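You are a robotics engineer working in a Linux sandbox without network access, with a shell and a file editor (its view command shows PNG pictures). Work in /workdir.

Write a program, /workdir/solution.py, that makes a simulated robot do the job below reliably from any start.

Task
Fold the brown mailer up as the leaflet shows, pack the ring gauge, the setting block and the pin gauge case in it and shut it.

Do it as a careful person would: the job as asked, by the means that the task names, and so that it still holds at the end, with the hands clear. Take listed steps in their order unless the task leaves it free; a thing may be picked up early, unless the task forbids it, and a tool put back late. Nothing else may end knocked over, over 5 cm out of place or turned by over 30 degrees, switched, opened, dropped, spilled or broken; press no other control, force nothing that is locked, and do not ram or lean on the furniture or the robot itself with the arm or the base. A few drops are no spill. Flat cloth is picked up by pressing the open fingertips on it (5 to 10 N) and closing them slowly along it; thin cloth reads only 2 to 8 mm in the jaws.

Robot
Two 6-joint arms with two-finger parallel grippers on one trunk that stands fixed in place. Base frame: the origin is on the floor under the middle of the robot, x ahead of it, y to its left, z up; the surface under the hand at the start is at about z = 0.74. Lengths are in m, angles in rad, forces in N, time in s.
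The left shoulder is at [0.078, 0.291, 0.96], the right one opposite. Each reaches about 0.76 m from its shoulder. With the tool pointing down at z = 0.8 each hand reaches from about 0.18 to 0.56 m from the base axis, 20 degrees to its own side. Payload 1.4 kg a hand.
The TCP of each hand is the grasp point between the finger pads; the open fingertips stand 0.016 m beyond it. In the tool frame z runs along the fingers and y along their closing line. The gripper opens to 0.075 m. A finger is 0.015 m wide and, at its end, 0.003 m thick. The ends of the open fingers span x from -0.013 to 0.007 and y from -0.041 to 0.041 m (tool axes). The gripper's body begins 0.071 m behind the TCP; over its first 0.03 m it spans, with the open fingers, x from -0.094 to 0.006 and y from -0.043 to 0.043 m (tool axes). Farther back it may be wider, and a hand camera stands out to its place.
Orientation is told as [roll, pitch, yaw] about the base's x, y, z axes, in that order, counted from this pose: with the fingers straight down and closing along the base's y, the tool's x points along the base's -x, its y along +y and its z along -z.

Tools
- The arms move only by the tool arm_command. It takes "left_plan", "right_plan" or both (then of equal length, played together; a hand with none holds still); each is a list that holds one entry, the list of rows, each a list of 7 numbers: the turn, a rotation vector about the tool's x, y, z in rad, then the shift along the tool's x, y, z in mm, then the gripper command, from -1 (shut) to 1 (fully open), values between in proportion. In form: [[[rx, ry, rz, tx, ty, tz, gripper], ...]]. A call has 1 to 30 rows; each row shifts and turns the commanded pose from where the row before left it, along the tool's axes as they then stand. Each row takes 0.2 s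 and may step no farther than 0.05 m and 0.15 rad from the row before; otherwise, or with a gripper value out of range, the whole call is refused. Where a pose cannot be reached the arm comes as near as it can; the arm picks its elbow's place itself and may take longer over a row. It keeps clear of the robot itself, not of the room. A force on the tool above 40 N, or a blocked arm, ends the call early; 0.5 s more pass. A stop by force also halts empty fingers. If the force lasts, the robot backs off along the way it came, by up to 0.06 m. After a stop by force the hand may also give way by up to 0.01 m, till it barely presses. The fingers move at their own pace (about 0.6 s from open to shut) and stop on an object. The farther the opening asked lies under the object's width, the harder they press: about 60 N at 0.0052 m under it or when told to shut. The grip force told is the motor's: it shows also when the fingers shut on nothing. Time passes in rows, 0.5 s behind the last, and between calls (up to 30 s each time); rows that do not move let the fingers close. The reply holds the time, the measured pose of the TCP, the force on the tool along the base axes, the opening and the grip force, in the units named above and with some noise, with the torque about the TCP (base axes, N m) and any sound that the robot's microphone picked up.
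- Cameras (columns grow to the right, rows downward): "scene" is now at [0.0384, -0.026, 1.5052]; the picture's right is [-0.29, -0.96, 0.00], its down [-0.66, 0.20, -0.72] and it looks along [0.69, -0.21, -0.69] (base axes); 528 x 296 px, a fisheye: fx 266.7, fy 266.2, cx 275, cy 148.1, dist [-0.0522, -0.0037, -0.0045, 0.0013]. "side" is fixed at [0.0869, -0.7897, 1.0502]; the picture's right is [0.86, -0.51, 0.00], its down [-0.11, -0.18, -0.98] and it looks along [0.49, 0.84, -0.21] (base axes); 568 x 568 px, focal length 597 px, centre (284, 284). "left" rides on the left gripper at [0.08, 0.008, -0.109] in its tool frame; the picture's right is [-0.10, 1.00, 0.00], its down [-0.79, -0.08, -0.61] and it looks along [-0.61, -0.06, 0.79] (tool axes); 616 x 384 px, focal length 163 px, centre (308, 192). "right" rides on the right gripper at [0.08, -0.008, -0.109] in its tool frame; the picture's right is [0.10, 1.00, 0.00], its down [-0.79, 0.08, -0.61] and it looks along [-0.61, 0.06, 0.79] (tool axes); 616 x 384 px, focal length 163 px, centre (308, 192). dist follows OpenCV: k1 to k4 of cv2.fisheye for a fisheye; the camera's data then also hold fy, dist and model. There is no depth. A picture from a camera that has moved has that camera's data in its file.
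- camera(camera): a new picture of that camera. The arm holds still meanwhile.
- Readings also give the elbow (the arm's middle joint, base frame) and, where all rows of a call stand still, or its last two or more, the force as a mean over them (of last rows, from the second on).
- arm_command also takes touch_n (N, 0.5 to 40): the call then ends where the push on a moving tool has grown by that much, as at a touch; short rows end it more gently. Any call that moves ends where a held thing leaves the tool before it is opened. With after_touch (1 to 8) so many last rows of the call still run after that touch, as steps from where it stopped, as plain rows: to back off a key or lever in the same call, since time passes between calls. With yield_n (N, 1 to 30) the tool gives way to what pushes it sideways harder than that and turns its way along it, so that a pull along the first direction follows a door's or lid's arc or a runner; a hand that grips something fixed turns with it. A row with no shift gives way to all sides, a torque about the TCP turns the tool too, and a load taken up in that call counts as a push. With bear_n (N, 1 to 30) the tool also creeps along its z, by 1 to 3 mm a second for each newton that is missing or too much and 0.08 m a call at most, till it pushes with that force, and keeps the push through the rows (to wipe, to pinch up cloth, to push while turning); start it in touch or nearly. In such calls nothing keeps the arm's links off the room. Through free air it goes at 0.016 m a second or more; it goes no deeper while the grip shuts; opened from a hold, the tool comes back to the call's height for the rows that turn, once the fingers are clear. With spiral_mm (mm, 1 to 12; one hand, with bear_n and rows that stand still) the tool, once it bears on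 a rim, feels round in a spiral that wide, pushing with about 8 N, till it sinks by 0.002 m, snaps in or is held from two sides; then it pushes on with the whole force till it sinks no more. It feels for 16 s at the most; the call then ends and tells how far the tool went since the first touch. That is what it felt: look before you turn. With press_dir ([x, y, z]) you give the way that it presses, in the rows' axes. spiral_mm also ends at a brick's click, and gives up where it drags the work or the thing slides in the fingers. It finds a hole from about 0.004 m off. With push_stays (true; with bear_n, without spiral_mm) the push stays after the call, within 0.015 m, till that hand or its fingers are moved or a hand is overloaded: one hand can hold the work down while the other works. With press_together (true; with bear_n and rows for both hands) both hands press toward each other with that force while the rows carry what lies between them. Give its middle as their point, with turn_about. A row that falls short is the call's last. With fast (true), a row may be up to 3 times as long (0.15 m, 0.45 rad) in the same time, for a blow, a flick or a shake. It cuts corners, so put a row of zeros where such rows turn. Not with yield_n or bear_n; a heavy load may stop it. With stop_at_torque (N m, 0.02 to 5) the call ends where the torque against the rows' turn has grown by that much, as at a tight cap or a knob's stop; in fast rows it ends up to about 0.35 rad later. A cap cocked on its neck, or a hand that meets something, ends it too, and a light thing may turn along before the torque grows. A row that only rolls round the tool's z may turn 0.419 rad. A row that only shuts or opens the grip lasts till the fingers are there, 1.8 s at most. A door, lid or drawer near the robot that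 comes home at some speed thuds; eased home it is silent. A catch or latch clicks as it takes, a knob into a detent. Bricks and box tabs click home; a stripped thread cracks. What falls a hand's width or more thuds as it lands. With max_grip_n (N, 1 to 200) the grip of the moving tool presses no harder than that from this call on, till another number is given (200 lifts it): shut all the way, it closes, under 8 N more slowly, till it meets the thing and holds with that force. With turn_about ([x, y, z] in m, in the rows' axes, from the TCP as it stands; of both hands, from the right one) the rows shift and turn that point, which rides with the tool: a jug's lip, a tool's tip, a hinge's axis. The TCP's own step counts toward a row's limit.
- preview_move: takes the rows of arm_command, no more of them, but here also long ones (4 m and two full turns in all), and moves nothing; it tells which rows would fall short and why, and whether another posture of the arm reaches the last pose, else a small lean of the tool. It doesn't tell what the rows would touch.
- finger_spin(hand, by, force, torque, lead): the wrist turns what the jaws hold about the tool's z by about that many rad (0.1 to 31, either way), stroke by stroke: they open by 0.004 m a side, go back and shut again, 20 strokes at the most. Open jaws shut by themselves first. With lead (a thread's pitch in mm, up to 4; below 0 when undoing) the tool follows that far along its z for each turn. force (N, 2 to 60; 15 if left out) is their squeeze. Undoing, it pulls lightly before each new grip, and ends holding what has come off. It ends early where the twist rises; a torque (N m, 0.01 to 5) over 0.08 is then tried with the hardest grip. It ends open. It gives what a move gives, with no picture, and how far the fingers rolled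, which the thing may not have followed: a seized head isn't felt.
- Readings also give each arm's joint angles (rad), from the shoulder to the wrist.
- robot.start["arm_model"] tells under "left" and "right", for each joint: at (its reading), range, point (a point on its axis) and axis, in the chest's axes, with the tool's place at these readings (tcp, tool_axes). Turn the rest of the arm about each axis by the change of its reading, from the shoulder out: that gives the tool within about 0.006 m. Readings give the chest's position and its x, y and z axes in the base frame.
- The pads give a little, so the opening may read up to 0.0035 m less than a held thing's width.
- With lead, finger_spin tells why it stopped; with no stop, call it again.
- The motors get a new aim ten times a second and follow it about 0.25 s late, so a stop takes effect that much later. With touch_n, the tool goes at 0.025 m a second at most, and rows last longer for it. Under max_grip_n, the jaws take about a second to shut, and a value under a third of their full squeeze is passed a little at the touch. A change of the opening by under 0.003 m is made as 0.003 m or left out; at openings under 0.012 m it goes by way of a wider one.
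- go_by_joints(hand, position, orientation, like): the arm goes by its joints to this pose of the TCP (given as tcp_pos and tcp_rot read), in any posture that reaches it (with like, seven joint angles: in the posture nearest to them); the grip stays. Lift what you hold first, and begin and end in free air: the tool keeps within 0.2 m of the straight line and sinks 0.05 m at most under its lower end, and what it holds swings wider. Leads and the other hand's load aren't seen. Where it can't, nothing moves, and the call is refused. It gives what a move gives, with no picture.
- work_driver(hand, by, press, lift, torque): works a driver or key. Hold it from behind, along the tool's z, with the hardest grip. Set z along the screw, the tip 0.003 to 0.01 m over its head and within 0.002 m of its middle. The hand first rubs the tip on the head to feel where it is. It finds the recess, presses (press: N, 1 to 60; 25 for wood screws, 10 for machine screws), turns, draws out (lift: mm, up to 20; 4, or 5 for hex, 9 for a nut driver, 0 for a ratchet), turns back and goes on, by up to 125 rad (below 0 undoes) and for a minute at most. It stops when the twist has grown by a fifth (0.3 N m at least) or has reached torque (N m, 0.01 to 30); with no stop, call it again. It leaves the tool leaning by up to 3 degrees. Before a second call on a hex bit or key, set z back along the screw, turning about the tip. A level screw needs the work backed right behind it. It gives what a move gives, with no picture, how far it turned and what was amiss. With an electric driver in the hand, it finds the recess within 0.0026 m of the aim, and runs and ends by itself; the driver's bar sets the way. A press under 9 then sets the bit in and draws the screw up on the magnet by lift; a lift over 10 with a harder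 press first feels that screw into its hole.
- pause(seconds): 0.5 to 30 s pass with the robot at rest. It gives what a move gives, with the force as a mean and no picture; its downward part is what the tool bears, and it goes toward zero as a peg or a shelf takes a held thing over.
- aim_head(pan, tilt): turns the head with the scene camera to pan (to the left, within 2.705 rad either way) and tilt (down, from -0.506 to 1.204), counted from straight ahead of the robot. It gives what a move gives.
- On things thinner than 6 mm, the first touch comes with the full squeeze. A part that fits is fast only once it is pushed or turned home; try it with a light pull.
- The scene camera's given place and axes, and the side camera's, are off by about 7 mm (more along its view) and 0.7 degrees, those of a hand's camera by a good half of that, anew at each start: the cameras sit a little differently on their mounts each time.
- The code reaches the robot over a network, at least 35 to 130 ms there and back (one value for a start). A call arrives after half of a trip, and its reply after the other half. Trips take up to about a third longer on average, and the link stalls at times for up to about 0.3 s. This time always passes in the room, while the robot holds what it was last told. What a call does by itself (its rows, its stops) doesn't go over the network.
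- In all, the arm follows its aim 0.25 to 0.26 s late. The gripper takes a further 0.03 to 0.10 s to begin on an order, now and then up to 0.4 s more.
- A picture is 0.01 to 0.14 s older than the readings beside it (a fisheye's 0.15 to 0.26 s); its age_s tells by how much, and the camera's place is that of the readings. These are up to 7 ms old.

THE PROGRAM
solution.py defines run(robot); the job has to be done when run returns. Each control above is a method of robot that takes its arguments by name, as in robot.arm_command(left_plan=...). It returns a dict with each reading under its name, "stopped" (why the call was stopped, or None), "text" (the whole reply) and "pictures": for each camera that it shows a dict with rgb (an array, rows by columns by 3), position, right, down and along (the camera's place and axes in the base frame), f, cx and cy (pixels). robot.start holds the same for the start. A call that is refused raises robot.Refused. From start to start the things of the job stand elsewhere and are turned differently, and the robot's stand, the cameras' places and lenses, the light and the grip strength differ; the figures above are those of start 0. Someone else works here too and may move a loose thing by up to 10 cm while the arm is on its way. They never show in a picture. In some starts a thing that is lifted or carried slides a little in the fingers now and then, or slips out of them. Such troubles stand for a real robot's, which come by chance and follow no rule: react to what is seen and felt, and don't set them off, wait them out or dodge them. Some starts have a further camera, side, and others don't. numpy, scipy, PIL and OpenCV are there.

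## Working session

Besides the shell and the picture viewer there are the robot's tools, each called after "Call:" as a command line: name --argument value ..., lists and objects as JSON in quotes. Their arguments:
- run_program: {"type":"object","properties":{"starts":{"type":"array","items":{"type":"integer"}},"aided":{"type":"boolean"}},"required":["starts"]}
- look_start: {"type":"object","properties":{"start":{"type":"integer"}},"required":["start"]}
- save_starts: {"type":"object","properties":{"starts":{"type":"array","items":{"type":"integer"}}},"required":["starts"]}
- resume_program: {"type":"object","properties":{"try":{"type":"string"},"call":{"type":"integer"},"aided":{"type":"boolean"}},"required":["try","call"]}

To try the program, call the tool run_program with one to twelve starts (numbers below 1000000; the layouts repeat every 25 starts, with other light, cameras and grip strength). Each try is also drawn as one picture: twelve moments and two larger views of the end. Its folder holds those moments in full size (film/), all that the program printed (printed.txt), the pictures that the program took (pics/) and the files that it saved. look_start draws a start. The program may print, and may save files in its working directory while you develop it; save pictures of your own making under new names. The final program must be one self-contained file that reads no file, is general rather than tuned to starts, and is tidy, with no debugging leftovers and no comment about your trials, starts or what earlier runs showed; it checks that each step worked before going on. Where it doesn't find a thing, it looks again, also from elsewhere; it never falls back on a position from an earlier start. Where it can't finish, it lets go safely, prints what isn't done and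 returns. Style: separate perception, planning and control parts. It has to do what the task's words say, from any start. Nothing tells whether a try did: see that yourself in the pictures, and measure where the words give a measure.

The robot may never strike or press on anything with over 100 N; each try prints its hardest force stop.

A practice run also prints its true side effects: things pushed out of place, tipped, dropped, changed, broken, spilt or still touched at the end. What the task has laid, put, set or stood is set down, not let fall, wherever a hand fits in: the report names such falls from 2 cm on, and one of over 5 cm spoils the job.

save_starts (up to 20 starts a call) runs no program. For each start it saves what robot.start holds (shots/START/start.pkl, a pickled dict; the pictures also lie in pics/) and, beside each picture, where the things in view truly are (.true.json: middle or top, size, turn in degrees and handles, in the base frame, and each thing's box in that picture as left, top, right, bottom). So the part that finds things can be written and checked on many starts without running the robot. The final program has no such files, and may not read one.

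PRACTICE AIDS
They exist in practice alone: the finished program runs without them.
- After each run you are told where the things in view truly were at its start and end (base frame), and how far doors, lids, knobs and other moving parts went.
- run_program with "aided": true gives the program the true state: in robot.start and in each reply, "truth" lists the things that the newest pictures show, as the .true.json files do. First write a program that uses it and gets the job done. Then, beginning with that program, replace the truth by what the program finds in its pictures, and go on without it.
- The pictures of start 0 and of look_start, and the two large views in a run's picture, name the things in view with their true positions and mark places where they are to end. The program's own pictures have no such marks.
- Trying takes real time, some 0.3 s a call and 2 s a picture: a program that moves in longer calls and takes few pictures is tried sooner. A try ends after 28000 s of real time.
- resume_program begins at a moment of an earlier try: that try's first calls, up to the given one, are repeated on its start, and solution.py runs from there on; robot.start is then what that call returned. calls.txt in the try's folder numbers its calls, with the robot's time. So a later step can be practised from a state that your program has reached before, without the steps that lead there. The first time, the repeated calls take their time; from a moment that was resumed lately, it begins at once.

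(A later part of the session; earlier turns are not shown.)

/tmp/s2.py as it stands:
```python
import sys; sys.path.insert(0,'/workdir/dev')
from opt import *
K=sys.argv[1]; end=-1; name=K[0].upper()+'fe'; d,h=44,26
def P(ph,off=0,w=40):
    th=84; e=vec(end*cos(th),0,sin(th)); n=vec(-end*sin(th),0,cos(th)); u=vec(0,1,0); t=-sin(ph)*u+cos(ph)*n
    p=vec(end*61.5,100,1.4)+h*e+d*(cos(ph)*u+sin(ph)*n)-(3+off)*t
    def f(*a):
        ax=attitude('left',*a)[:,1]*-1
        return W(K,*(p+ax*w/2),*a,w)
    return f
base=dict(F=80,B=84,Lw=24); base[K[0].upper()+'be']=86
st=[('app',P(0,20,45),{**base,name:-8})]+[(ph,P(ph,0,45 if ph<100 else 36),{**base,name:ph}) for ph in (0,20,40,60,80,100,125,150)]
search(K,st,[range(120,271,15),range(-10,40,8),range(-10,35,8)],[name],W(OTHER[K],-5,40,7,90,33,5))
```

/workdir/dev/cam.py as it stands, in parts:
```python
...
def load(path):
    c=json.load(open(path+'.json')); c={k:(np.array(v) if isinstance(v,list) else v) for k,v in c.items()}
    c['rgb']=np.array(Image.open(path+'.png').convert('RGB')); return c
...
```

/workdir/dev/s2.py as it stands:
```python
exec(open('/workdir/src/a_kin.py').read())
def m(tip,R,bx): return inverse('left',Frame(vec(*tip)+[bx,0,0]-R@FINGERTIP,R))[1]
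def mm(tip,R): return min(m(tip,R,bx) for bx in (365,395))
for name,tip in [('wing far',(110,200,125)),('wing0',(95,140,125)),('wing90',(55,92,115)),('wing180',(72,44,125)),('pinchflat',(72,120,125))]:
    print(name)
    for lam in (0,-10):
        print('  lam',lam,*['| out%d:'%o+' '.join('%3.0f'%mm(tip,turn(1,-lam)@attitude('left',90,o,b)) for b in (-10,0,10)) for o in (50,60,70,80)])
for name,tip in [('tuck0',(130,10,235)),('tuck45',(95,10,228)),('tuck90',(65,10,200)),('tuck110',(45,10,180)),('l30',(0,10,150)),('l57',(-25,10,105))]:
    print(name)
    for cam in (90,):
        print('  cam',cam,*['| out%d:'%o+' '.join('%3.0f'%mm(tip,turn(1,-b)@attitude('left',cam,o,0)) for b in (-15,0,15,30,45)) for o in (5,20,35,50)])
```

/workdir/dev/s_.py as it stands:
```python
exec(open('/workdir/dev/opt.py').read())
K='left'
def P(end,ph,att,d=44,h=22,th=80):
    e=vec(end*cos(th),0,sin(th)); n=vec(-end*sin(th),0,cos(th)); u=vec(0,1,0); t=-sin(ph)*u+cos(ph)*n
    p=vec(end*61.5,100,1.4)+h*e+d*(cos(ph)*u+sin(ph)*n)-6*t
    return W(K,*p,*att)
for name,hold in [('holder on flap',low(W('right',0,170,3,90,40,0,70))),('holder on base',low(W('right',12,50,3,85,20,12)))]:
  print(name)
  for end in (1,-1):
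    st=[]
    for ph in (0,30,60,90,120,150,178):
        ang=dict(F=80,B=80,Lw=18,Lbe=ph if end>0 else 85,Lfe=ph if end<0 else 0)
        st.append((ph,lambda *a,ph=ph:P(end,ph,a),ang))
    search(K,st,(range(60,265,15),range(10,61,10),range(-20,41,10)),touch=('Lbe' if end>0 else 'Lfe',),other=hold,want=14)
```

```bash
cd /workdir; cat src/e_control.py src/f_job.py
```

```text
# ----------------------------------------------------------------------------------------------------------------
# Control
# ----------------------------------------------------------------------------------------------------------------

JOINT_FRICTION = vec(0.3, 0.95, 0.75, 0.75, 0.6, 0.45)      # degrees that a joint trails its command
JOINT_STIFFNESS = vec(76, 76, 76, 11, 11.5, 10)             # N m per rad
ROW_SHIFT, ROW_TURN, CALL_ROWS = 49, 0.147, 30


class Dropped(Trouble):
    """What the hand carried has left it."""


class Arm:
    """Turns the true poses wanted of one hand into rows for its soft, slightly misread joints."""

    def __init__(self, hand, calibration, reply):
        self.hand, self.calibration = hand, calibration
        self.contact = FINGERTIP
        self.restart(reply, 1000 * reply[hand + '_width'])

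    @property
    def offsets(self):
        return self.calibration.offsets[self.hand]

    def true_tcp(self, reply):
        return forward(self.hand, read_joints(reply, self.hand) + self.offsets)

    def restart(self, reply, width):
        """Takes the measured pose as the commanded one, as the robot does after a stop."""
        tcp = self.true_tcp(reply)
        self.command = read_tcp(reply, self.hand)
        self.aim = Way(tcp.point(FINGERTIP), tcp.R, width)
        self.lead = np.zeros(6)

    def give(self, q, force):
        """How far the joints give under a force at the point of contact."""
        if not force.any():
            return np.zeros(6)
        tip = forward(self.hand, q).point(self.contact)
        levers = [(forward(self.hand, q + 0.01 * e).point(self.contact) - tip) / np.radians(0.01) for e in np.eye(6)]
        return np.degrees(np.array(levers) @ force / 1000 / JOINT_STIFFNESS)

    def row(self, way):
        q = way.joints(self.hand)[0]
        self.lead = np.clip(self.lead + 2 * (q - self.aim.joints(self.hand)[0]), -JOINT_FRICTION, JOINT_FRICTION)
        step = self.command.inverse().then(forward(self.hand, q - self.offsets + self.lead + self.give(q, way.force)))
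        spin = Rotation.from_matrix(step.R).as_rotvec()
        part = 1 / max(1, np.linalg.norm(step.p) / ROW_SHIFT, np.linalg.norm(spin) / ROW_TURN)
        self.command, self.aim = self.command.then(nudge(part * np.r_[step.p, np.degrees(spin)])), way
        return [float(v) for v in (*(part * spin), *(part * step.p), np.clip(2 * way.width / OPEN - 1, -1, 1))]


class Hands:
    """Moves both hands along waypoints in the table frame."""

    def __init__(self, robot, calibration):
        self.robot, self.reply = robot, robot.start
        self.arms = {hand: Arm(hand, calibration, self.reply) for hand in SIDE}
        self.carrying = False
        self.clicks = 0

    def aim(self, hand):
        return self.arms[hand].aim

    def tip(self, hand):
        return self.arms[hand].true_tcp(self.reply).point(FINGERTIP)

    def width(self, hand):
        return 1000 * self.reply[hand + '_width']

    def grips(self, hand, width):
        return abs(self.width(hand) + 1 - width) < 5 and self.reply[hand + '_grip_force'] > 10

    def sample(self, goals, step):
        """Splits a list of goals, each with a waypoint for every moving hand, into steps of one row."""
        last = {hand: self.aim(hand) for hand in goals[0]}
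        path = []
        for goal in goals:
            count = 1
            for hand in goal:
                a, b = last[hand], goal[hand]
                spin = np.degrees(Rotation.from_matrix(a.R.T @ b.R).magnitude())
                count = max(count, np.linalg.norm(b.tip - a.tip) / step, spin / min(6, 2 + step / 4),
                            np.linalg.norm(b.force - a.force) / 3, abs(b.width - a.width) / step / 2)
            count = int(np.ceil(count - 1e-6))
            path += [{hand: last[hand].toward(goal[hand], (i + 1) / count) for hand in goal} for i in range(count)]
            last = goal
        return path

    def move(self, ways, step=30, grip=None):
        """Passes the waypoints of one or both hands together, at most step mm a row."""
        path = self.sample([dict(zip(ways, goal)) for goal in zip(*ways.values())], step)
        holding = {hand: self.aim(hand) for hand in SIDE if hand not in ways and self.aim(hand).force.any()}
        while path:
            done = self.play(path[:CALL_ROWS], {'max_grip_n': grip} if grip else {})
            if any(not self.aim(hand).force.any() for hand in holding):
                self.play(self.sample([holding], 10)[:CALL_ROWS], {})
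            path = path[done:] and self.sample(path[done:], step)

    def play(self, path, options):
        """Makes one call and tells how many of its rows are done. A stop slackens both arms."""
        plans = {hand + '_plan': [[self.arms[hand].row(point[hand]) for point in path]] for hand in path[0]}
        self.reply = self.robot.arm_command(**plans, **options)
        self.clicks += self.reply['text'].count('click')
        stopped = self.reply['stopped'] or ('out of reach' if 'out of reach' in self.reply['text'] else '')
        if not stopped:
            return len(path)
        row = re.search(r'row (\d+)', stopped)
        done = int(row.group(1)) if row else len(path)
        for hand, arm in self.arms.items():
            arm.restart(self.reply, path[done - 1].get(hand, arm.aim).width)
        if 'left the tool' not in stopped:
            raise Trouble('a move fell short: ' + stopped)
        if self.carrying:
            raise Dropped('a gauge slipped out of the fingers')
        return done

    def follow(self, ways, step, axes=(1, 1, 1)):
        """Like move, but adds to each waypoint what the tip missed the ones before by."""
        bias = {hand: np.zeros(3) for hand in ways}
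        for goal in zip(*ways.values()):
            self.move({hand: [way.shifted(*bias[hand])] for hand, way in zip(ways, goal)}, step)
            for hand, way in zip(ways, goal):
                bias[hand] += 0.8 * (way.tip - self.tip(hand)) * axes
                bias[hand] /= max(1, np.linalg.norm(bias[hand]) / 22)

    def perform(self, hand, frame, strokes):
        """Plays strokes that are told for the left hand in a frame."""
        for stroke in strokes:
            self.move({hand: [way.for_hand(hand).out_of(frame) for way in stroke.ways]}, stroke.step, stroke.grip)
            if stroke.stray and np.linalg.norm(self.tip(hand) - self.aim(hand).tip) > stroke.stray:
                raise Trouble('the finger slipped off the card')

    def back_off(self, hand):
        """Stops pressing, opens a little and draws the fingers out the way they point."""
        arm = self.arms[hand]
        arm.contact, tcp = FINGERTIP, arm.true_tcp(self.reply)
        here = Way(tcp.point(FINGERTIP), tcp.R, min(self.width(hand) + 12, OPEN))
        self.move({hand: [here.opened(arm.aim.width), here]}, 8, 200)
        if here.tip[2] < 120:
            away = here.shifted(*(-45 * tcp.R[:, 2]))
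            self.move({hand: [away, away.shifted(0, 0, max(0, 120 - away.tip[2]))]}, 12)


# ----------------------------------------------------------------------------------------------------------------
# The job
# ----------------------------------------------------------------------------------------------------------------

TABLE = flat_frame(0, 0, 0)
HEAD_TILT = 1.1
TRIES = 4


class Job:
    """Does the steps in their order, looks after each, and repeats one that did not work."""

    def __init__(self, robot):
        self.robot, self.calibration = robot, Calibration()
        self.hands = Hands(robot, self.calibration)
        self.box = self.bench = self.places = self.held = None
        self.angles, self.gauges = dict(FLAT), {}

    def steps(self):
        return [('find the mailer', self.survey),
                ('clear the gauges out of the way', self.clear_table),
                ('raise the back wall', self.raise_back),
                ('raise the front wall', self.raise_front),
                ('crease the back wall', self.crease_back),
                ('fold the left ears in', lambda: self.fold_ears('left')),
                ('fold the right ears in', lambda: self.fold_ears('right')),
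                ('stand the end walls upright', self.stand_end_walls),
                ('bend the lid out of the way', self.bend_lid_back),
                ('lock the left side wall', lambda: self.roll_side('left')),
                ('lock the right side wall', lambda: self.roll_side('right')),
                *((f'pack the {name}', lambda name=name: self.pack(name)) for name in GAUGES),
                ('fold the wings in', self.fold_wings),
                ('shut the lid', self.shut_lid)]

    # --- looking

    def picture(self, camera):
        reply = self.robot.camera(camera=camera)
        return self.calibration.correct(Picture(camera, reply['pictures'][camera], {**self.hands.reply, **reply}))

    def look(self, expected=None):
        """Measures the box frame, and the folds that expected names, each with its likely angle and its range."""
        expected = expected or {}
        pictures = [self.picture(camera) for camera in ('scene', *(SIDE if expected else ()))]
        self.angles.update({name: likely for name, (likely, _, _) in expected.items()})
        self.box, self.angles = track_mailer(pictures, self.box, self.angles, {n: e[1:] for n, e in expected.items()})

    def gauge_picture(self, camera, name):
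        """A picture in which the mailer and the other gauges count as hidden."""
        picture, frames = self.picture(camera), panel_frames(self.box, self.angles)
        picture.robot += [(frames[part], panel.solid) for part, panel in PANELS.items()]
        picture.robot += [(frame, GAUGES[other].margin) for other, frame in self.gauges.items() if other != name]
        return picture

    def locate(self, name):
        """Seeks a gauge all over the bench: with the head and both hands, from two postures."""
        area = self.bench.near - 40, self.bench.far + 60, self.bench.right - 60, self.bench.left - 20
        for posture in (PARK, LOOK_OUT):
            self.both(TABLE, [posture])
            for camera in ('scene', *SIDE):
                found = find_gauge(self.gauge_picture(camera, name), name, area, 0.5)
                if found:
                    self.gauges[name] = found
                    return
        raise Trouble(f'the {name} is nowhere to be seen')

    # --- acting

    def do(self, hand, strokes):
        self.hands.perform(hand, self.box, strokes)

    def both(self, frame, ways):
        self.hands.move({hand: [way.for_hand(hand).out_of(frame) for way in ways] for hand in SIDE})

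    def in_box(self, hand):
        """A hand's waypoint in the box frame, told for the left hand."""
        return self.hands.aim(hand).out_of(self.box.inverse()).for_hand(hand)

    def hold(self, hand, where):
        """Holds the mailer down with one hand, unless that hand does so already."""
        if self.held != (hand, where):
            self.let_go()
            self.held = hand, where
            clamps = {'ears': plan_ear_clamp, 'wall': plan_wall_clamp}
            self.do(hand, clamps[where]() if where in clamps else plan_hold(HOLDS[where]))

    def let_go(self):
        if self.held:
            (hand, where), self.held = self.held, None
            self.do(hand, (plan_release if where in HOLDS else plan_unclamp)(self.in_box(hand)))
            self.look()

    def recover(self):
        """Takes both hands off the work after a move that went wrong."""
        self.held, self.hands.carrying = None, False
        for hand in SIDE:
            self.hands.back_off(hand)
        self.both(self.box, [STANDBY])

    def insist(self, action, expected, done):
        """Repeats an action until the pictures show what it is meant to do."""
        for _ in range(TRIES):
            try:
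                action()
            except Trouble as trouble:
                print('Trying again:', trouble)
                self.recover()
            self.look(expected)
            if done():
                return
        raise Trouble('the folds stay at ' + ', '.join(f'{name} {self.angles[name]:.0f}' for name in expected))

    def drag_to(self, goal):
        def there():
            return (np.abs(flat_pose(self.box) - flat_pose(goal)) < [7, 12, 2.5]).all()

        def drag():
            ways = drag_ways(self.box, goal)
            free = {hand: ways[hand][0].pressing(0, 0, 0) for hand in SIDE}
            self.hands.move({hand: [free[hand].shifted(0, 0, z) for z in (90, 5)] for hand in SIDE})
            self.hands.follow({hand: ways[hand] + ways[hand][-1:] for hand in SIDE}, 6, (1, 1, 0))
            free = {hand: self.hands.aim(hand).pressing(0, 0, 0)._replace(tip=self.hands.tip(hand)) for hand in SIDE}
            self.hands.move({hand: [free[hand].shifted(0, 0, z) for z in (0, 8, 40, 90)] for hand in SIDE}, 12)
            self.box = goal
            self.both(self.box, [STANDBY])
        if not there():
            self.let_go()
            self.insist(drag, {}, there)

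    # --- getting ready

    def survey(self):
        """Finds the blank and the bench, and calibrates both arms against the blank's outline."""
        self.robot.aim_head(pan=0, tilt=HEAD_TILT)
        for posture in (PARK, LOOK_OUT):
            self.both(TABLE, [posture])
            overview = self.picture('scene')
            self.box = find_blank(overview)
            if self.box:
                break
        else:
            raise Trouble('the blank is nowhere to be seen')
        self.box = self.calibration.learn(overview, self.box)
        self.bench = find_bench(overview, self.box)
        above = flat_frame(np.clip(self.box.p[0], 345, 390), work_places(self.bench)[0].p[1], 0)
        for hand in SIDE:
            for view in CALIBRATION_WAYS:
                self.hands.perform(hand, above, [Stroke(30, [view] * 2)])
                self.box = self.calibration.learn(self.picture(hand), self.box)
            self.hands.perform(hand, TABLE, [Stroke(30, [PARK])])
            if sum(picture.camera == hand for picture, _, _ in self.calibration.sights) < 5:
                raise Trouble(f'the {hand} camera did not make out the blank')
        self.bench = find_bench(self.picture('scene'), self.box)
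        self.places = work_places(self.bench)

    def clear_table(self):
        for name in reversed(GAUGES):
            self.locate(name)
        in_the_way = folding_space(self.box, self.places)
        for name in GAUGES:
            for _ in range(TRIES):
                if not in_the_way(name, self.gauges[name].p) or not self.shift_gauge(name, in_the_way):
                    break
        self.both(self.box, [STANDBY])
        self.look()

    # --- folding the tray

    def raise_back(self):
        def lift_wing():
            self.hold('right', 'lid')
            self.do('left', plan_wing_lift(self.angles['left wing']))

        def lift_back():
            if self.angles['left wing'] < 12:
                self.insist(lift_wing, {'left wing': (24, 0, 45)}, lambda: self.angles['left wing'] >= 12)
            self.hold('right', 'base against the back')
            self.do('left', plan_back_lift())

        def bend_back():
            self.hold('right', 'side')
            self.do('left', plan_back_crease(self.angles['back'], False))
        self.drag_to(self.places[0])
        self.insist(lift_back, {'back': (45, 0, 70), 'lid': (0, -10, 40), 'left wing': (24, 0, 45)}, lambda: self.angles['back'] > 28)
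        self.insist(bend_back, {'back': (62, 30, 85), 'lid': (0, -10, 40)}, lambda: self.angles['back'] > 45)

    def raise_front(self):
        def lift():
            self.hold('right', 'base against the front')
            self.do('left', plan_front_lift(self.angles['front']))

        def crease():
            self.hold('right', 'side')
            self.do('left', plan_front_crease(self.angles['front']))
        self.drag_to(self.places[1])
        self.insist(lift, {'front': (40, 0, 70)}, lambda: self.angles['front'] > 25)
        self.insist(crease, {'front': (70, 20, 100)}, lambda: self.angles['front'] > 55)

    def crease_back(self):
        def crease():
            self.hold('right', 'side')
            self.do('left', plan_back_crease(self.angles['back'], True))
        self.drag_to(self.places[2])
        self.insist(crease, {'back': (80, 40, 105), 'lid': (0, -10, 40)}, lambda: self.angles['back'] > 62)

    def fold_ears(self, hand):
        for end, wall in ((1, 'back'), (-1, 'front')):
            def fold():
                self.hold(OTHER[hand], 'side')
                self.do(hand, plan_ear(end))
            ear = f'{hand} {wall} ear'
            self.insist(fold, {wall: (70, 40, 100), ear: (92, 0, 130)}, lambda: self.angles[ear] > 75)

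    def stand_end_walls(self):
        def stand():
            self.hold('left', 'side')
            self.do('right', plan_back_upright() + plan_front_upright())
            self.held = None
            self.do('right', plan_ear_clamp())
            self.do('left', plan_release(self.in_box('left')))
            self.held = 'right', 'ears'
        walls = {'front': (90, 55, 100), 'back': (90, 55, 100)}
        self.insist(stand, walls, lambda: min(self.angles[wall] for wall in walls) > 83)

    def bend_lid_back(self):
        def bend():
            if self.angles['left wing'] > 10:
                self.do('left', plan_lid_push(142, 125, 110))
            self.do('left', plan_lid_push(60, 140, 130))
        self.insist(bend, {'lid': (-15, -40, 20), 'left wing': (2, -25, 40)},
                    lambda: self.angles['lid'] < -6 and self.angles['left wing'] < 14)

    def roll_side(self, hand):
        outer, ridge, inner = (f'{hand} {part}' for part in ('outer', 'ridge', 'inner'))

        def curl():
            self.do(hand, plan_curl(0))

        def roll():
            self.hands.clicks = 0
            self.do(hand, plan_roll())
            self.hands.arms[hand].contact = RIDGE_CONTACT
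            self.do(hand, plan_ridge_press())
            for force in range(14, 36, 2):
                if self.hands.clicks < 2:
                    self.do(hand, [Stroke(3, [on_ridge(17, 0, force)] * 2)])
            self.do(hand, plan_ridge_release())
            self.hands.arms[hand].contact = FINGERTIP
        if hand == 'right':
            self.do('left', plan_wall_clamp())
            self.do('right', plan_unclamp(self.in_box('right')))
            self.held = 'left', 'wall'
        self.insist(curl, {ridge: (20, 0, 60), inner: (16, 0, 60)}, lambda: self.angles[ridge] + self.angles[inner] > 20)
        self.insist(roll, {outer: (90, 0, 95), ridge: (90, 0, 100), inner: (90, 0, 120)}, lambda: self.hands.clicks >= 2)

    # --- packing

    def surroundings(self):
        return Surroundings(self.bench, self.box, self.angles, self.gauges)

    def take(self, name, leans):
        """Grips a gauge and lifts it a little. Gives the grasp, or None if the gauge cannot be reached so."""
        for _ in range(2 * TRIES):
            grasp = self.surroundings().grasp(name, leans)
            if not grasp:
                return None
            hand, at = grasp.hand, grasp.way
            self.hands.move({hand: [hover(at, 130), hover(at, 60)]})
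            x, y, _ = self.gauges[name].p
            seen = find_gauge(self.gauge_picture(hand, name), name, (x - 30, x + 30, y - 30, y + 30), 0.45)
            if seen:
                self.gauges[name] = seen
                again = self.surroundings().grasp(name, leans)
                if not again or again.hand != hand or np.trace(again.way.R.T @ at.R) < 2.8:
                    self.hands.move({hand: [hover(at, 130)]})
                    continue
                grasp, at = again, again.way
                shut = GAUGES[name].width - 10
                self.hands.follow({hand: [hover(at, 30), at.shifted(0, 0, 6), at]}, 10)
                down = self.hands.aim(hand)
                self.hands.move({hand: [down.opened(shut + 10)] + [down.opened(shut)] * 3 + [down.opened(shut).shifted(0, 0, 12)]}, 5)
                if self.hands.grips(hand, GAUGES[name].width):
                    self.hands.carrying = True
                    return grasp
                self.hands.move({hand: [down.opened(shut), down]}, 6)
            self.hands.move({hand: [hover(at, 130)]})
            self.locate(name)
        raise Trouble(f'the {name} could not be gripped')

    def set_down(self, name, hand, at, heights, gap):
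        """Lowers a held gauge until it bears on what is under it, and opens the jaws by a gap."""
        at = at.opened(GAUGES[name].width - 10)
        self.hands.follow({hand: [at.shifted(0, 0, z) for z in heights]}, 10)
        down = self.hands.aim(hand).shifted(0, 0, -heights[-1])
        self.hands.move({hand: [down.pressing(0, 0, -3)]}, 3)
        self.hands.carrying = False
        free = down.opened(GAUGES[name].width + gap)._replace(tip=self.hands.tip(hand) + UP)
        self.hands.move({hand: [down, free, free]}, 3)
        self.hands.move({hand: [free.shifted(0, 0, 25), free.shifted(0, 0, 105)]}, 10)

    def shift_gauge(self, name, in_the_way):
        """Moves a gauge, low over the table, to a free place within easy reach. Tells whether it could be reached."""
        grasp = self.take(name, (-12, 0, 12, PACKING_LEAN, 36, 46))
        if grasp:
            try:
                at = self.surroundings().parking_way(name, grasp, in_the_way)
                held = self.hands.aim(grasp.hand)
                self.hands.move({grasp.hand: [held.shifted(0, 0, 20), at.opened(held.width).shifted(0, 0, 35)]}, 15)
                self.set_down(name, grasp.hand, at, (20, 5), 24)
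            except Dropped as trouble:
                print('Trying again:', trouble)
                self.hands.carrying = False
                self.hands.back_off(grasp.hand)
            self.locate(name)
        return grasp is not None

    def pack(self, name):
        self.let_go()
        for _ in range(TRIES):
            self.locate(name)
            grasp = self.take(name, (PACKING_LEAN,))
            if not grasp:
                if not self.shift_gauge(name, folding_space(self.box, [self.box] * 3)):
                    raise Trouble(f'the {name} is out of reach')
                continue
            hand, at = grasp.hand, slot_way(name, self.box)
            beside = at.shifted(*(self.box.R[:, 1] * (SIDE[hand] * 200 - SLOTS[name])))
            try:
                self.hands.move({hand: [self.hands.aim(hand).shifted(0, 0, 20), beside.shifted(0, 0, 30),
                                        beside.shifted(0, 0, 100), at.shifted(0, 0, 100)]}, 20)
                self.set_down(name, hand, at, (85, 50, 18, 5), 6)
            except Dropped as trouble:
                print('Trying again:', trouble)
                self.hands.carrying = False
                self.hands.back_off(hand)
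                continue
            seen = find_gauge(self.picture(hand), name, (at.tip[0] - 25, at.tip[0] + 25, at.tip[1] - 20, at.tip[1] + 20), 0.3, CARD)
            self.hands.move({hand: [beside.shifted(0, 0, 110).opened(60)]})
            del self.gauges[name]
            print(name, seen and self.box.local(seen.p).round())
            return
        raise Trouble(f'the {name} could not be packed')

    # --- shutting

    def fold_wing(self, hand, lid):
        """Folds a wing while the other hand, which holds the lid, pushes back."""
        self.do(hand, plan_wing_approach(lid))
        ways, holder = [way.for_hand(hand).out_of(self.box) for way in wing_fold_ways(lid)], self.hands.aim(OTHER[hand])
        self.hands.move({hand: ways, OTHER[hand]: [holder.pressing(*(holder.force - 0.6 * way.force)) for way in ways]}, 6)

    def fold_wings(self):
        self.both(self.box, [STANDBY])
        self.look({'lid': (-12, -35, 10), 'tuck': (0, -20, 30)})
        self.lid = lid = np.clip(self.angles['lid'], -14, -6)
        self.do('right', plan_tuck_clamp(lid))
        self.fold_wing('left', lid)
        self.do('left', [Stroke(4, [bearing(wing_way(lid, 180), 14)])])
        self.do('right', plan_tuck_unclamp(lid))
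        self.fold_wing('right', lid)
        self.do('right', plan_wing_release(lid))
        self.look({'lid': (lid, -25, 10), 'left wing': (175, 170, 178), 'right wing': (98, 40, 130)})

    def shut_lid(self):
        lid = self.lid
        self.do('right', plan_tuck_fold(lid))
        self.do('left', plan_wing_release(lid))
        self.look({'lid': (lid, -25, 10), 'tuck': (110, 60, 130), 'left wing': (98, 40, 130)})
        self.do('right', plan_shut(lid))
        self.look({'lid': (90, 20, 95), 'tuck': (90, 40, 120)})
        if self.angles['lid'] < 85:
            raise Trouble('the lid does not stay shut')


def run(robot):
    job = Job(robot)
    steps = job.steps()
    for number, (name, step) in enumerate(steps):
        try:
            step()
        except (Trouble, robot.Refused) as trouble:
            print(f'Could not {name}: {trouble}. Not done:', '; '.join(name for name, _ in steps[number:]))
            job.recover()
            return
    print('The mailer is folded, packed and shut.')
```

```bash
cd /workdir; cat dev/hooks.py; cat dev/load.py dev/layouts.py dev/b.sh dev/py.sh dev/l.sh; cat dev/dry.py
```

```text
# ---- development hooks (never part of the final program) ----
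import pickle, glob, os, sys
LOG=sys.stdout if os.environ.get('DRY') else open('log.txt','w')
def say(*a): print(*a,file=LOG,flush=True)
SHORT={'front wall':'F','back wall':'B','lid':'Lid','tuck flap':'T'}
for _s in ['left','right']:
    for _n,_k in [('front ear','fe'),('back ear','be'),('outer wall','o'),('wall top','t'),('inner wall','i'),('lid wing','w')]: SHORT[_s+' '+_n]=_s[0].upper()+_k
def things(tr): return tr['things'] if isinstance(tr,dict) else tr
def ints(v): return '('+' '.join('%.0f'%(x+0.0) for x in np.round(v)+0.0)+')'
class Dev(Hands):
    quiet=False; guard=0
    def __init__(s,robot):
        super().__init__(robot); s.log=[]; s.states=[]; s.n=0; s.ang={}; s.box=None; s.st=None; s.tag=''; s.extra={}; s.items={}
        s.see(s.reply); s.resumed=False
        if s.reply['time']>0:
            q=s.q(); best=None
            for f in sorted(glob.glob('/workdir/runs/*/states.pkl'))[::-1]:
                for st in pickle.load(open(f,'rb')):
                    if 'arms' in st and abs(st['time']-s.reply['time'])<0.06 and np.abs(st['q']-q).max()<0.01: best=st
                if best: break
            if best:
                for h,(o,c,a,l) in best['arms'].items(): A=s.arms[h]; A.offsets,A.command,A.aim,A.lead=o,Frame(*c),Way(*a),l
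                s.frame=Frame(*best['frame']); s.ang={**best['ang'],**s.ang}; s.extra=best['extra']; s.n=best['n']; s.resumed=True; say('restored',f,s.n)
            else: say('NOT restored')
    def q(s): return np.r_[s.reply['left_joint angles'],s.reply['right_joint angles']]
    def see(s,r):
        tr=r.get('truth')
        if not tr: return
        T={t['name']:t for t in things(tr)}; s.T=T
        for n,k in SHORT.items():
            if 'brown mailer '+n in T: s.ang[k]=T['brown mailer '+n]['now']
        seen={k for n,k in SHORT.items() if 'brown mailer '+n in T}
        s.items.update({n:T[n] for n in ('ring gauge','setting block','pin gauge case') if n in T})
        m=T.get('brown mailer'); out=''
        if m:
            s.box=(m['centre'][0]*1000,m['centre'][1]*1000,(m['yaw']+180)%180-90); out='box %s z%.0f t%.0f '%(ints(s.box),m['centre'][2]*1000-741,m['tilt'])
        out+=' '.join('%s=%.0f'%(k,v) for k,v in s.ang.items() if abs(v)>0.6 and k in seen)
        if out!=s.st and not s.quiet: say('       ',out); s.st=out
    def keep(s):
        s.states.append(dict(ft={h:np.r_[s.reply[h+'_wrist_force'],s.reply[h+'_ft_torque']] for h in SIDE},tcp={h:tuple(read_tcp(s.reply,h)) for h in SIDE},tag=s.tag,time=s.reply['time'],q=s.q(),n=s.n,frame=tuple(s.frame),ang=dict(s.ang),extra=pickle.loads(pickle.dumps(s.extra)),arms={h:(A.offsets.copy(),tuple(A.command),tuple(A.aim),A.lead) for h,A in s.arms.items()}))
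    def play(s,path,options):
        try: done=super().play(path,options)
        finally:
            s.n+=1; r=s.reply
            if not s.quiet: say('#%d %.0fs %s'%(s.n,r['time'],s.tag),*['| %s %s err%s F%s w%.1f'%(h[0],ints(s.aim(h).tip),ints(s.tip(h)-s.aim(h).tip),ints(s.force(h)),s.width(h)) for h in path[0]])
            odd=[l for l in r['text'].split('\n') if not l.startswith(('time','left_','right_','chest','head pan','left joints','right joints','truth'))]
            if odd or r['stopped']: say('   !! #%d'%s.n,[o[:110] for o in odd])
            s.see(r); s.keep()
        if s.guard and s.box and np.hypot(s.box[0]-s.frame.p[0],s.box[1]-s.frame.p[1])>s.guard: s.guard=0; raise Trouble('box moved')
        return done
    def snap(s,*cams):
        for cam in cams:
            r=s.robot.camera(camera=cam); s.n+=1; say('#%d pic'%s.n,cam); s.see(r)
            s.log.append(dict(kind='pic',n=s.n,cam=cam,pic=r['pictures'][cam],truth=r.get('truth'),ang=dict(s.ang),box=s.box,tag=s.tag,frame=tuple(s.frame),offsets={h:A.offsets.copy() for h,A in s.arms.items()},reply={k:v for k,v in s.reply.items() if k!='pictures'}))
    def wait(s,t): s.reply=s.robot.pause(seconds=t); s.n+=1; s.see(s.reply); s.keep()
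    def head(s,pan,tilt):
        s.reply=s.robot.aim_head(pan=pan,tilt=tilt); s.n+=1; s.keep()
    def reframe(s):
        if s.box: s.frame=flat_frame(*s.box)
    def expect(s,**k): pass
    def draw(s): pass
    def save(s): pickle.dump(s.log,open('log.pkl','wb')); pickle.dump(s.states,open('states.pkl','wb'))
OFF2={'left':vec(0.4,1.0,-1.6,1.9,2.3,-0.9),'right':vec(1.,-0.5,1.1,-2.1,1.7,0.7)}
def run(robot):
    c=(Dry if os.environ.get('DRY') else Dev)(robot)
    if not c.resumed:
        for h,A in c.arms.items(): A.offsets=OFF2[h]; A.restart(c.reply,75)
    try: experiment(c)
    except Trouble as e: say('TROUBLE',e); c.snap('left','right','side')
    finally: c.save()
import glob,pickle,time,numpy as np
from PIL import Image
for _f in sorted(glob.glob('/workdir/src/[a-c]*_*.py')): exec(compile(open(_f).read(),_f,'exec'))
from flatfit import truepose
def things(tr): return tr['things'] if isinstance(tr,dict) else tr
def alltruth(L):
    T={}
    for l in L[::-1]:
        for t in things(l['truth']): T[t['name']]=t
    return T
import json,glob,numpy as np,pickle
from flatfit import *
def layout(k):
    T={}
    for f in glob.glob(f'/workdir/shots/{k}/pics/*.true.json'):
        for t in json.load(open(f))['things']: T[t['name']]=t
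    o,yaw=truepose(list(T.values()))
    return o,yaw,T
if __name__=='__main__':
  ims=[]
  for k in range(25):
    o,yaw,T=layout(k); R=np.array([[np.cos(yaw),-np.sin(yaw)],[np.sin(yaw),np.cos(yaw)]])
    s='%2d (%.3f %.3f) %4.0f '%(k,*o,np.degrees(yaw))
    for n in ['ring gauge','setting block','pin gauge case']:
        if n in T: s+=' %s %s'%(n[:4],(R.T@(np.array(T[n]['centre'][:2])-o)*1000).round().astype(int))
    print(s,[n for n in T if not n.startswith('brown') and n not in['ring gauge','setting block','pin gauge case']])
    c=load(f'/workdir/shots/{k}/pics/000_scene')
    im=rectify(c,(0,0),0,(0.1,0.95),(-0.65,0.65),0.0035,0.741).copy()
    P=outline(HALF)@R.T+o
    cv2.polylines(im,[np.c_[(0.65-P[:,1])/0.0035,(0.95-P[:,0])/0.0035].astype(np.int32)],True,(255,0,0))
    for n in ['ring gauge','setting block','pin gauge case']:
        if n in T: p=T[n]['centre']; cv2.circle(im,(int((0.65-p[1])/0.0035),int((0.95-p[0])/0.0035)),8,(255,255,0))
    cv2.putText(im,str(k),(5,20),0,0.7,(0,255,0),2)
    ims.append(im)
  W=np.vstack([np.hstack(ims[i:i+5]) for i in range(0,25,5)]); Image.fromarray(W).save('/tmp/a.png')
#!/bin/bash
cd /workdir; cat src/[a-e]_*.py dev/hooks.py dev/lib2.py dev/$1 > solution.py
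#!/bin/bash
cd /workdir/dev; PYTHONPATH=/workdir/dev:$PYTHONPATH python3 "$@"
#!/bin/bash
# compact log: only angles that changed
d=$(ls -d /workdir/runs/* | tail -${1:-1} | head -1); echo $d
python3 - $d/log.txt <<'PY'
import sys,re
last={}; out=''
for l in open(sys.argv[1]):
    l=l.rstrip()
    if l.startswith('        '):
        m=re.match(r'\s*(box \(.*?\) z-?\d+ t-?\d+)?(.*)',l); new=dict(x.split('=') for x in m.group(2).split()); new['box']=m.group(1) or last.get('box')
        ch=[(v or '') if k=='box' else k+'='+v for k,v in new.items() if last.get(k)!=v]; last.update(new)
        if ch: out+='   >> '+' '.join(ch)
    else: out+='\n'+l[:230]
print(out)
PY
tail -3 $d/printed.txt
import os,sys,pickle; os.environ['DRY']='1'
import geo; from scipy.spatial import cKDTree; from PIL import Image
exec(open('/workdir/solution.py').read())
IMS=[]
class Dry(Dev):
    def __init__(s,robot): super().__init__(robot); s.to={}; s.box=None; s.pts={}
    def tip(s,h): return s.aim(h).tip
    def force(s,h): return -s.aim(h).force
    def width(s,h): return s.aim(h).width
    def expect(s,**k): s.to=k
    def snap(s,*c): pass
    def wait(s,t): pass
    def head(s,*a): pass
    def save(s): pass
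    def reframe(s): s.frame=flat_frame(*[float(v) for v in os.environ.get('BOX','360 0 0').split()])
    def move(s,step=30,options=None,**ways):
        s.play(s.sample([{h:way_in(s.frame,w[min(k,len(w)-1)]) for h,w in ways.items()} for k in range(max(map(len,ways.values())))],step),options)
    def play(s,path,options):
        worst={}; a0=dict(s.ang)
        def note(k,v,i,info=''):
            if k not in worst or v<worst[k][0]: worst[k]=(v,i,info)
        for i,pt in enumerate(path):
            for k,v in s.to.items(): s.ang[k]=a0.get(k,0)+(v-a0.get(k,0))*(i+1)/len(path)
            for h,w in pt.items():
                row=s.arms[h].row(w); q,m=s.arms[h].joints(w); note('ik '+h[0],m,i,ints(q))
                if np.linalg.norm(row[:3])>0.149 or np.linalg.norm(row[3:6])>49: note('ROW',-1,i,str(np.round(row,2)))
            for h,A in s.arms.items():
                if h in pt or h not in s.pts: s.pts[h]=geo.hand(h,np.radians(A.joints(A.aim)[0]),A.aim.width)
            P={h:np.vstack(v[1:]) for h,v in s.pts.items()}; name=lambda h,j:ints(s.pts[h][0][j]) if j<len(s.pts[h][0]) else 'arm'
            d,k=cKDTree(P['left']).query(P['right'],distance_upper_bound=40); j=d.argmin()
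            if np.isfinite(d[j]): note('hands',d[j],i,name('left',k[j])+name('right',j))
            if any(A.aim.force.any() for A in s.arms.values()) and i%2==len(path)%2^1:
                C={h:np.vstack(geo.hand(h,np.radians(inverse(h,A.command)[0]+A.offsets),A.aim.width)[1:]) for h,A in s.arms.items()}
                d,k=cKDTree(C['left']).query(C['right'],distance_upper_bound=40); j=d.argmin()
                if np.isfinite(d[j]): note('hands-cmd',d[j],i,name('left',k[j])+name('right',j))
                for h in pt:
                    note('ik-cmd '+h[0],inverse(h,s.arms[h].command)[1],i); Q=C[h]; d=np.hypot(np.maximum(Q[:,0]-160,0),np.maximum(np.abs(Q[:,2]-130)-25,0))+1e3*(Q[:,2]>200); note('beam-cmd '+h[0],d.min(),i,name(h,d.argmin()))
            for h in (s.arms if s.to else pt):
                t=s.pts[h][0]; far=np.r_[t[:,2]<-12,np.ones(len(s.pts[h][2]),bool)]; idx=np.where(far)[0]; Q=P[h][far]
                note('table '+h[0],Q[:,2].min()+4,i,name(h,idx[Q[:,2].argmin()]))
                d=np.hypot(np.maximum(Q[:,0]-160,0),np.maximum(np.abs(Q[:,2]-130)-25,0))+1e3*(Q[:,2]>200); note('beam '+h[0],d.min(),i,name(h,idx[d.argmin()]))
                for n,(d,j) in geo.panel_dist(Q,s.ang,s.frame.p,s.frame.R).items(): note(n+' '+h[0],d+6,i,name(h,idx[j]))
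        s.to={}; s.n+=1
        bad=['%s %.0f@%d%s'%(k,v-(0 if k[:2] in('ik','ha','be','RO') else 4 if k[:2]=='ta' else 6),i,info) for k,(v,i,info) in worst.items() if v<(5 if k[:2]=='ik' else 28 if k[:2]=='be' else 13)]
        if bad: say('%d %s [%d]:'%(s.n,s.tag,len(path)),'; '.join(bad))
        return len(path)
    def draw(s):
        Hs=geo.scene({h:np.radians(A.joints(A.aim)[0]) for h,A in s.arms.items()},{h:A.aim.width for h,A in s.arms.items()},s.ang,s.frame.p,s.frame.R)
        az,el=[float(v) for v in os.environ.get('VIEW','150 25').split()]
        if os.environ.get('DRAW'): im=geo.draw(Hs,az,el,s.frame.point([0,0,100]),0.75,(440,360)); cv2.putText(im,'%d %s'%(s.n,s.tag),(4,14),0,0.45,(0,0,0)); IMS.append(im)
class Fake: start=pickle.load(open('/workdir/shots/2/start.pkl','rb'))
Fake.start.pop('truth',None)
run(Fake)
if IMS:
    while len(IMS)%4: IMS.append(IMS[0]*0)
    Image.fromarray(np.vstack([np.hstack(IMS[i:i+4]) for i in range(0,len(IMS),4)])).save('/tmp/a.png')
```

```bash
cd /workdir; rm -f .gitignore; mkdir -p dev/old; mv dev/exp*.py dev/lib2.py dev/ctl*.py dev/s2.py dev/s_.py dev/old/; rm -f dev/fit_005*.pkl dev/mean.npy; cat dev/geo.py; cat dev/t_cal.py; ls runs/075*/ | head -30; python3 - <<'E'
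import pickle,glob
L=pickle.load(open(sorted(glob.glob('/workdir/runs/075*/log.pkl'))[0],'rb'))
import json
print(L[0].keys()); print(json.dumps(L[0]['truth'])[:2500])
E
```

```text
"""Development-only geometry: clearances and drawings (mm, base frame, z=0 table)."""
import numpy as np, cv2
from scipy.spatial import cKDTree, ConvexHull
from kin import *
def hullpts(V,ds=6):
    V=np.array(V,float); H=ConvexHull(V); out=[V]
    for t in H.simplices:
        a,b,c=V[t]; n=int(max(np.linalg.norm(b-a),np.linalg.norm(c-a),np.linalg.norm(c-b))/ds)+1
        u,v=np.meshgrid(np.arange(n+1),np.arange(n+1)); m=u+v<=n
        out.append(a+np.outer(u[m]/n,b-a)+np.outer(v[m]/n,c-a))
    P=np.vstack(out); _,i=np.unique((P/(ds*0.7)).round(),axis=0,return_index=True)
    return np.vstack([V,P[i]])
def boxv(x,y,z): return [(a,b,c) for a in x for b in y for c in z]
def cyl(cx,r,z): return [(cx+r*np.cos(a),r*np.sin(a),c) for a in np.arange(10)*0.628 for c in z]
FING=[[(7,0,16),(7,3,16),(-7,0,16),(-7,3,16),(7,0,-18),(7,9,-18),(-35,0,-18),(-35,7,-18)],
      [(7,0,-18),(7,9,-18),(-35,0,-18),(-35,7,-18),(7,0,-55),(7,23,-55),(-45,0,-29),(-45,8,-29),(-60,0,-55),(-60,23,-55)],
      [(-45,0,-29),(-45,8,-29),(-70,0,-46),(-70,18,-46),(-92,0,-55),(-92,23,-55),(-92,0,-64),(-92,23,-64),(7,0,-64),(7,23,-64),(7,23,-55),(7,0,-55)]]
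BODY=[boxv((6,-94),(-43,43),(-71,-88)),cyl(-44,29,(-88,-190)),boxv((-72,-94),(-15,15),(-88,-110)),boxv((-15,80),(-5,5),(-116,-126))]
CAM=[(80+a,b,-118+c) for a,c in [(17,3),(-3,17),(-17,-3),(3,-17)] for b in (-20,20)]
FP=np.vstack([hullpts(f,4) for f in FING]); BP=np.vstack([hullpts(b) for b in BODY+[CAM]])
SPH=np.array([(np.cos(a)*np.sin(b),np.sin(a)*np.sin(b),np.cos(b)) for b in np.linspace(0.2,2.94,7) for a in np.arange(10)*0.628])
def arm_hulls(h,q):
    s=SIDE[h]; Z=Rz(-s*q[0]); o=np.array([60,300*s,220.]); P=lambda r,z:o+Z@[r*1000,0,z*1000]
    r,z=L0+L1*np.sin(q[1]),L1*np.cos(q[1]); E=P(r,z); r+=L2*np.sin(q[1]+q[2]-A2); z+=L2*np.cos(q[1]+q[2]-A2); J4=P(r,z)
    th=q[1]+q[2]+q[3]; W=P(r+L3*np.sin(th),z+L3*np.cos(th)); ax=Z@[np.cos(th),0,-np.sin(th)]
    return [np.vstack([a+ra*SPH,b+rb*SPH]) for a,b,ra,rb in [(o,E,40,40),(E+[0,0,40],J4,35,36),(J4,W-ax*45,36,32),(W,W-ax*45,30,32)]]
def hand(h,q,w,dense=True):
    p,R=fk(h,q); p=(p-[0,0,0.74])*1000
    if dense:
        tool=np.vstack([FP+[0,w/2,0],(FP+[0,w/2,0])*[1,-1,1],BP]); A=arm_hulls(h,q)
        arm=np.vstack([a[:70]*(1-u)+a[70:]*u for a in A[1:] for u in np.linspace(0,1,9 if a is A[1] else 4)])
        return tool,p+tool@R.T,arm
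    Hs=[(np.array(f,float)+[0,w/2,0])*[1,s,1] for f in FING for s in (1,-1)]+[np.array(b,float) for b in BODY+[CAM]]
    return [p+v@R.T for v in Hs]+arm_hulls(h,q)[1:]
# panels: name: parent, hinge point, hinge axis, outline (flat)
def panels():
    T={'base':(None,None,None,[(-61.5,-103.3),(61.5,-103.3),(61.5,103.3),(-61.5,103.3)]),
       'F':('base',(-61.5,0),(0,1),[(-61.5,-100),(-61.5,100),(-134.5,100),(-134.5,-100)]),
       'B':('base',(61.5,0),(0,-1),[(61.5,-100),(134.6,-100),(134.6,100),(61.5,100)]),
       'Lid':('B',(134.6,0),(0,-1),[(134.6,-92),(253.5,-92),(253.5,92),(134.6,92)]),
       'T':('Lid',(253.5,0),(0,-1),[(253.5,-88),(303,-88),(316,-83),(321,-70),(321,70),(316,83),(303,88),(253.5,88)])}
    for k,s in (('L',1),('R',-1)):
        m=lambda P,sx=1:[(x*sx,y*s) for x,y in P]; ear=[(63.5,100),(132,100),(131.5,136),(117,159.5),(67,159.5),(63.5,156)]
        T[k+'fe']=('F',(0,100*s),(s,0),m(ear,-1)); T[k+'be']=('B',(0,100*s),(s,0),m(ear))
        T[k+'o']=('base',(0,103.3*s),(s,0),m([(-63,103.3),(63,103.3),(63,176.3),(-63,176.3)]))
        T[k+'t']=(k+'o',(0,176.3*s),(s,0),m([(-60,176.3),(60,176.3),(60,183.1),(-60,183.1)]))
        T[k+'i']=(k+'t',(0,183.1*s),(s,0),m([(-59.5,183.1),(59.5,183.1),(55.5,254),(-55.5,254)]))
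        T[k+'w']=('Lid',(0,92*s),(s,0),m([(136.5,92),(246,92),(223,157.5),(189,157.5),(165,142),(148,124),(140,111),(136.5,100)]))
    return T
PAN=panels()
def frames(ang):
    Fr={'base':(np.eye(3),np.zeros(3))}
    for n,(par,pt,ax,_) in PAN.items():
        if par is None: continue
        R0,t0=Fr[par]; R=Rot.from_rotvec(np.radians(ang.get(n,0))*np.array([*ax,0.])).as_matrix(); c=np.array([*pt,1.4])
        Fr[n]=(R0@R,t0+R0@(c-R@c))
    return Fr
def panel_dist(P,ang,o,B):
    P=(P-o)@B; out={}
    for n,(R,t) in frames(ang).items():
        Q=(P-t)@R; poly=np.array(PAN[n][3],float); a=poly; e=np.roll(poly,-1,0)-a
        near=np.where((np.abs(Q[:,2])<45)&(Q[:,:2]>poly.min(0)-45).all(1)&(Q[:,:2]<poly.max(0)+45).all(1))[0]
        if not len(near): continue
        Q=Q[near]; d=Q[:,None,:2]-a; u=np.clip((d*e).sum(2)/(e*e).sum(1),0,1); D=np.linalg.norm(d-u[...,None]*e,axis=2).min(1)
        cr=e[:,0]*d[...,1]-e[:,1]*d[...,0]; D[(cr>0).all(1)|(cr<0).all(1)]=0
        D=np.hypot(D,Q[:,2]-1.4)-1.4; k=D.argmin(); out[n]=(D[k],near[k])
    return out
def beam_dist(P):
    return np.hypot(np.maximum(P[:,0]-130,0),np.maximum(np.abs(P[:,2]-130)-25,0)).min()
def draw(hulls,az,el,ctr,scale=0.9,size=(520,440)):
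    a,e=np.radians([az,el]); v=np.array([np.cos(a)*np.cos(e),np.sin(a)*np.cos(e),np.sin(e)]); r=np.cross([0,0,1],v); r/=np.linalg.norm(r); u=np.cross(v,r)
    im=np.full((size[1],size[0],3),235,np.uint8); zb=np.full(size[::-1],-1e9); Y,X=np.mgrid[:size[1],:size[0]]
    for V,col in hulls:
        V=np.array(V,float)-ctr; S=np.c_[size[0]/2+scale*V@r,size[1]/2-scale*V@u,V@v]; H=ConvexHull(V)
        for t,eq in zip(H.simplices,H.equations):
            n=eq[:3]
            if n@v<1e-3: continue
            m=np.zeros(size[::-1],np.uint8); cv2.fillConvexPoly(m,(S[t,:2]*16).astype(np.int32),1,shift=4); m=m>0
            z=(-eq[3]-(X[m]-size[0]/2)/scale*(n@r)+(Y[m]-size[1]/2)/scale*(n@u))/(n@v); z=np.clip(z,S[t,2].min(),S[t,2].max()); k=z>zb[m]
            zb[Y[m][k],X[m][k]]=z[k]; im[Y[m][k],X[m][k]]=np.array(col)*(0.6+0.4*(n@(v*0.5+u*0.7+r*0.5)))
    return im
def scene(qs,ws,ang,o,B):
    Hs=[(boxv((60,130),(-380,380),(105,155)),(90,90,90))]
    for h,col in (('left',(110,140,230)),('right',(110,210,130))): Hs+=[(v,col) for v in hand(h,qs[h],ws[h],False)]
    for n,(R,t) in frames(ang).items():
        V=np.array([(*p,z) for p in PAN[n][3] for z in (0,2.8)]); Hs.append(((V@R.T+t)@B.T+o,(230,180,110) if len(n)!=2 and n[-1]!='e' else (215,150,90)))
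    return Hs
from load import *
import sys
np.set_printoptions(precision=1,suppress=True,linewidth=200)
OUT={}
for k in [0,1,2,5,7,11,13,14,18,19]:
    L=pickle.load(open(f'/workdir/runs/075_start{k}/log.pkl','rb')); T=alltruth(L); o,yaw=truepose(list(T.values())); true=vec(*o*1000,np.degrees(yaw))
    t0=time.time(); cal=Calibration(); P=lambda l:cal.correct(Picture(l['cam'],l['pic'],l['reply']))
    p=P(L[0]); b=find_blank(p); rough=flat_pose(b)-true; t1=time.time()
    ok=''
    for l in L:
        n=len(cal.sights); b=cal.learn(P(l),b); ok+='x.'[len(cal.sights)>n]
    E={h:[] for h in (*SIDE,'scene')}
    for pic,seen,w in cal.sights:
        told=cal.carrier(pic).then(nudge(cal.mounts[pic.camera])); s=b.then(seen); E[pic.camera].append(np.r_[told.point(FINGERTIP)-s.point(FINGERTIP),np.degrees(cv2.Rodrigues(s.R.T@told.R)[0].ravel())])
    print(k,'rough',rough,'fine',flat_pose(b)-true,ok,'%.1f %.1fs'%(t1-t0,time.time()-t1),'head',cal.mounts['scene'])
    for h in SIDE: print('    ',h[0],'off',cal.offsets[h],'mount',cal.mounts[h],'rms',np.sqrt((np.array(E[h])**2).mean(0)))
    OUT[k]=dict(true=true,blank=flat_pose(b),offsets=cal.offsets,mounts=cal.mounts,tints=cal.tints,sights=[(p.camera,read_joints(p.reply,p.camera) if p.camera in SIDE else None,tuple(s),w) for p,s,w in cal.sights])
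pickle.dump(OUT,open('cal075.pkl','wb'))
runs/075_start0/:
calls.txt
film
film.png
log.pkl
log.txt
pics
printed.txt
solution.py
states.pkl

runs/075_start1/:
calls.txt
film
film.png
log.pkl
log.txt
pics
printed.txt
solution.py
states.pkl

runs/075_start11/:
calls.txt
film
film.png
log.pkl
log.txt
pics
printed.txt
dict_keys(['kind', 'n', 'cam', 'pic', 'truth', 'ang', 'box', 'tag', 'frame', 'offsets', 'reply'])
[{"name": "brown mailer", "centre": [0.406, -0.03, 0.741], "size": [0.206, 0.123, 0.003], "yaw": -68.0, "tilt": 0, "foot_top_z": [0.74, 0.743]}, {"name": "ring gauge", "centre": [0.526, 0.323, 0.748], "size": [0.052, 0.052, 0.016], "yaw": -11.0, "tilt": 0, "foot_top_z": [0.74, 0.756]}, {"name": "brown mailer inside", "top": [0.409, -0.029, 0.743], "size": [0.162, 0.096], "yaw": -68.0}, {"name": "setting block", "centre": [0.338, 0.319, 0.748], "size": [0.06, 0.028, 0.016], "yaw": -43.0, "tilt": 0, "foot_top_z": [0.74, 0.756]}, {"name": "pin gauge case", "centre": [0.623, -0.304, 0.748], "size": [0.085, 0.04, 0.016], "yaw": 59.0, "tilt": 0, "foot_top_z": [0.74, 0.756]}, {"name": "brown mailer right front ear", "centre": [0.364, -0.185, 0.741], "handles": [[0.376, -0.204, 0.741]], "moves": "turns", "axis": [-0.93, -0.38, 0.0], "pivot": [0.352, -0.16, 0.741], "now": -0.0, "shut_open": [90.0, 0.0]}, {"name": "brown mailer left inner wall", "centre": [0.323, 0.172, 0.741], "handles": [[0.312, 0.199, 0.741]], "moves": "turns", "axis": [0.93, 0.38, 0.0], "pivot": [0.336, 0.139, 0.741], "now": 0.0, "shut_open": [90.0, 0.0]}, {"name": "brown mailer right inner wall", "centre": [0.488, -0.233, 0.741], "handles": [[0.499, -0.259, 0.741]], "moves": "turns", "axis": [-0.93, -0.38, 0.0], "pivot": [0.475, -0.2, 0.741], "now": 0.0, "shut_open": [90.0, 0.0]}, {"name": "brown mailer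 right wall top", "centre": [0.474, -0.197, 0.741], "moves": "turns", "axis": [-0.93, -0.38, 0.0], "pivot": [0.472, -0.194, 0.741], "now": 0.0, "shut_open": [90.0, 0.0]}, {"name": "brown mailer left wall top", "centre": [0.338, 0.136, 0.741], "moves": "turns", "axis": [0.93, 0.38, 0.0], "pivot": [0.339, 0.133, 0.741], "now": 0.0, "shut_open": [90.0, 0.0]}, {"name": "brown mailer right outer wall", "centre": [0.459, -0.16, 0.741], "moves": "turns", "axis": [-0.93, -0.38, 0.0], "pivot": [0.445, -0.126, 0.741], "now": -0.0, "shut_open": [90.0, 0.0]}, {"name": "brown mailer left outer wall", "centre": [0.353, 0.099, 0.741], "moves": "turns", "axis": [0.93, 0.38, 0.0], "pivot": [0.366, 0.065, 0.741], "now": 0.0, "shut_open": [90.0, 0.0]}, {"name": "brown mailer left back ear", "centre": [0.447, 0.124, 0.741], "handles": [[0.435, 0.143, 0.741]], "moves": "turns", "axis": [0.93, 0.38, 0.0], "pivot": [0.459, 0.099, 0.741], "now": 0.0, "shut_open": [90.0, 0.0]}, {"name": "brown mailer front wall", "centre": [0.315, -0.067, 0.741], "moves": "turns", "axis": [-0.38, 0.93, 0.0], "pivot": [0.349, -0.054, 0.74
```

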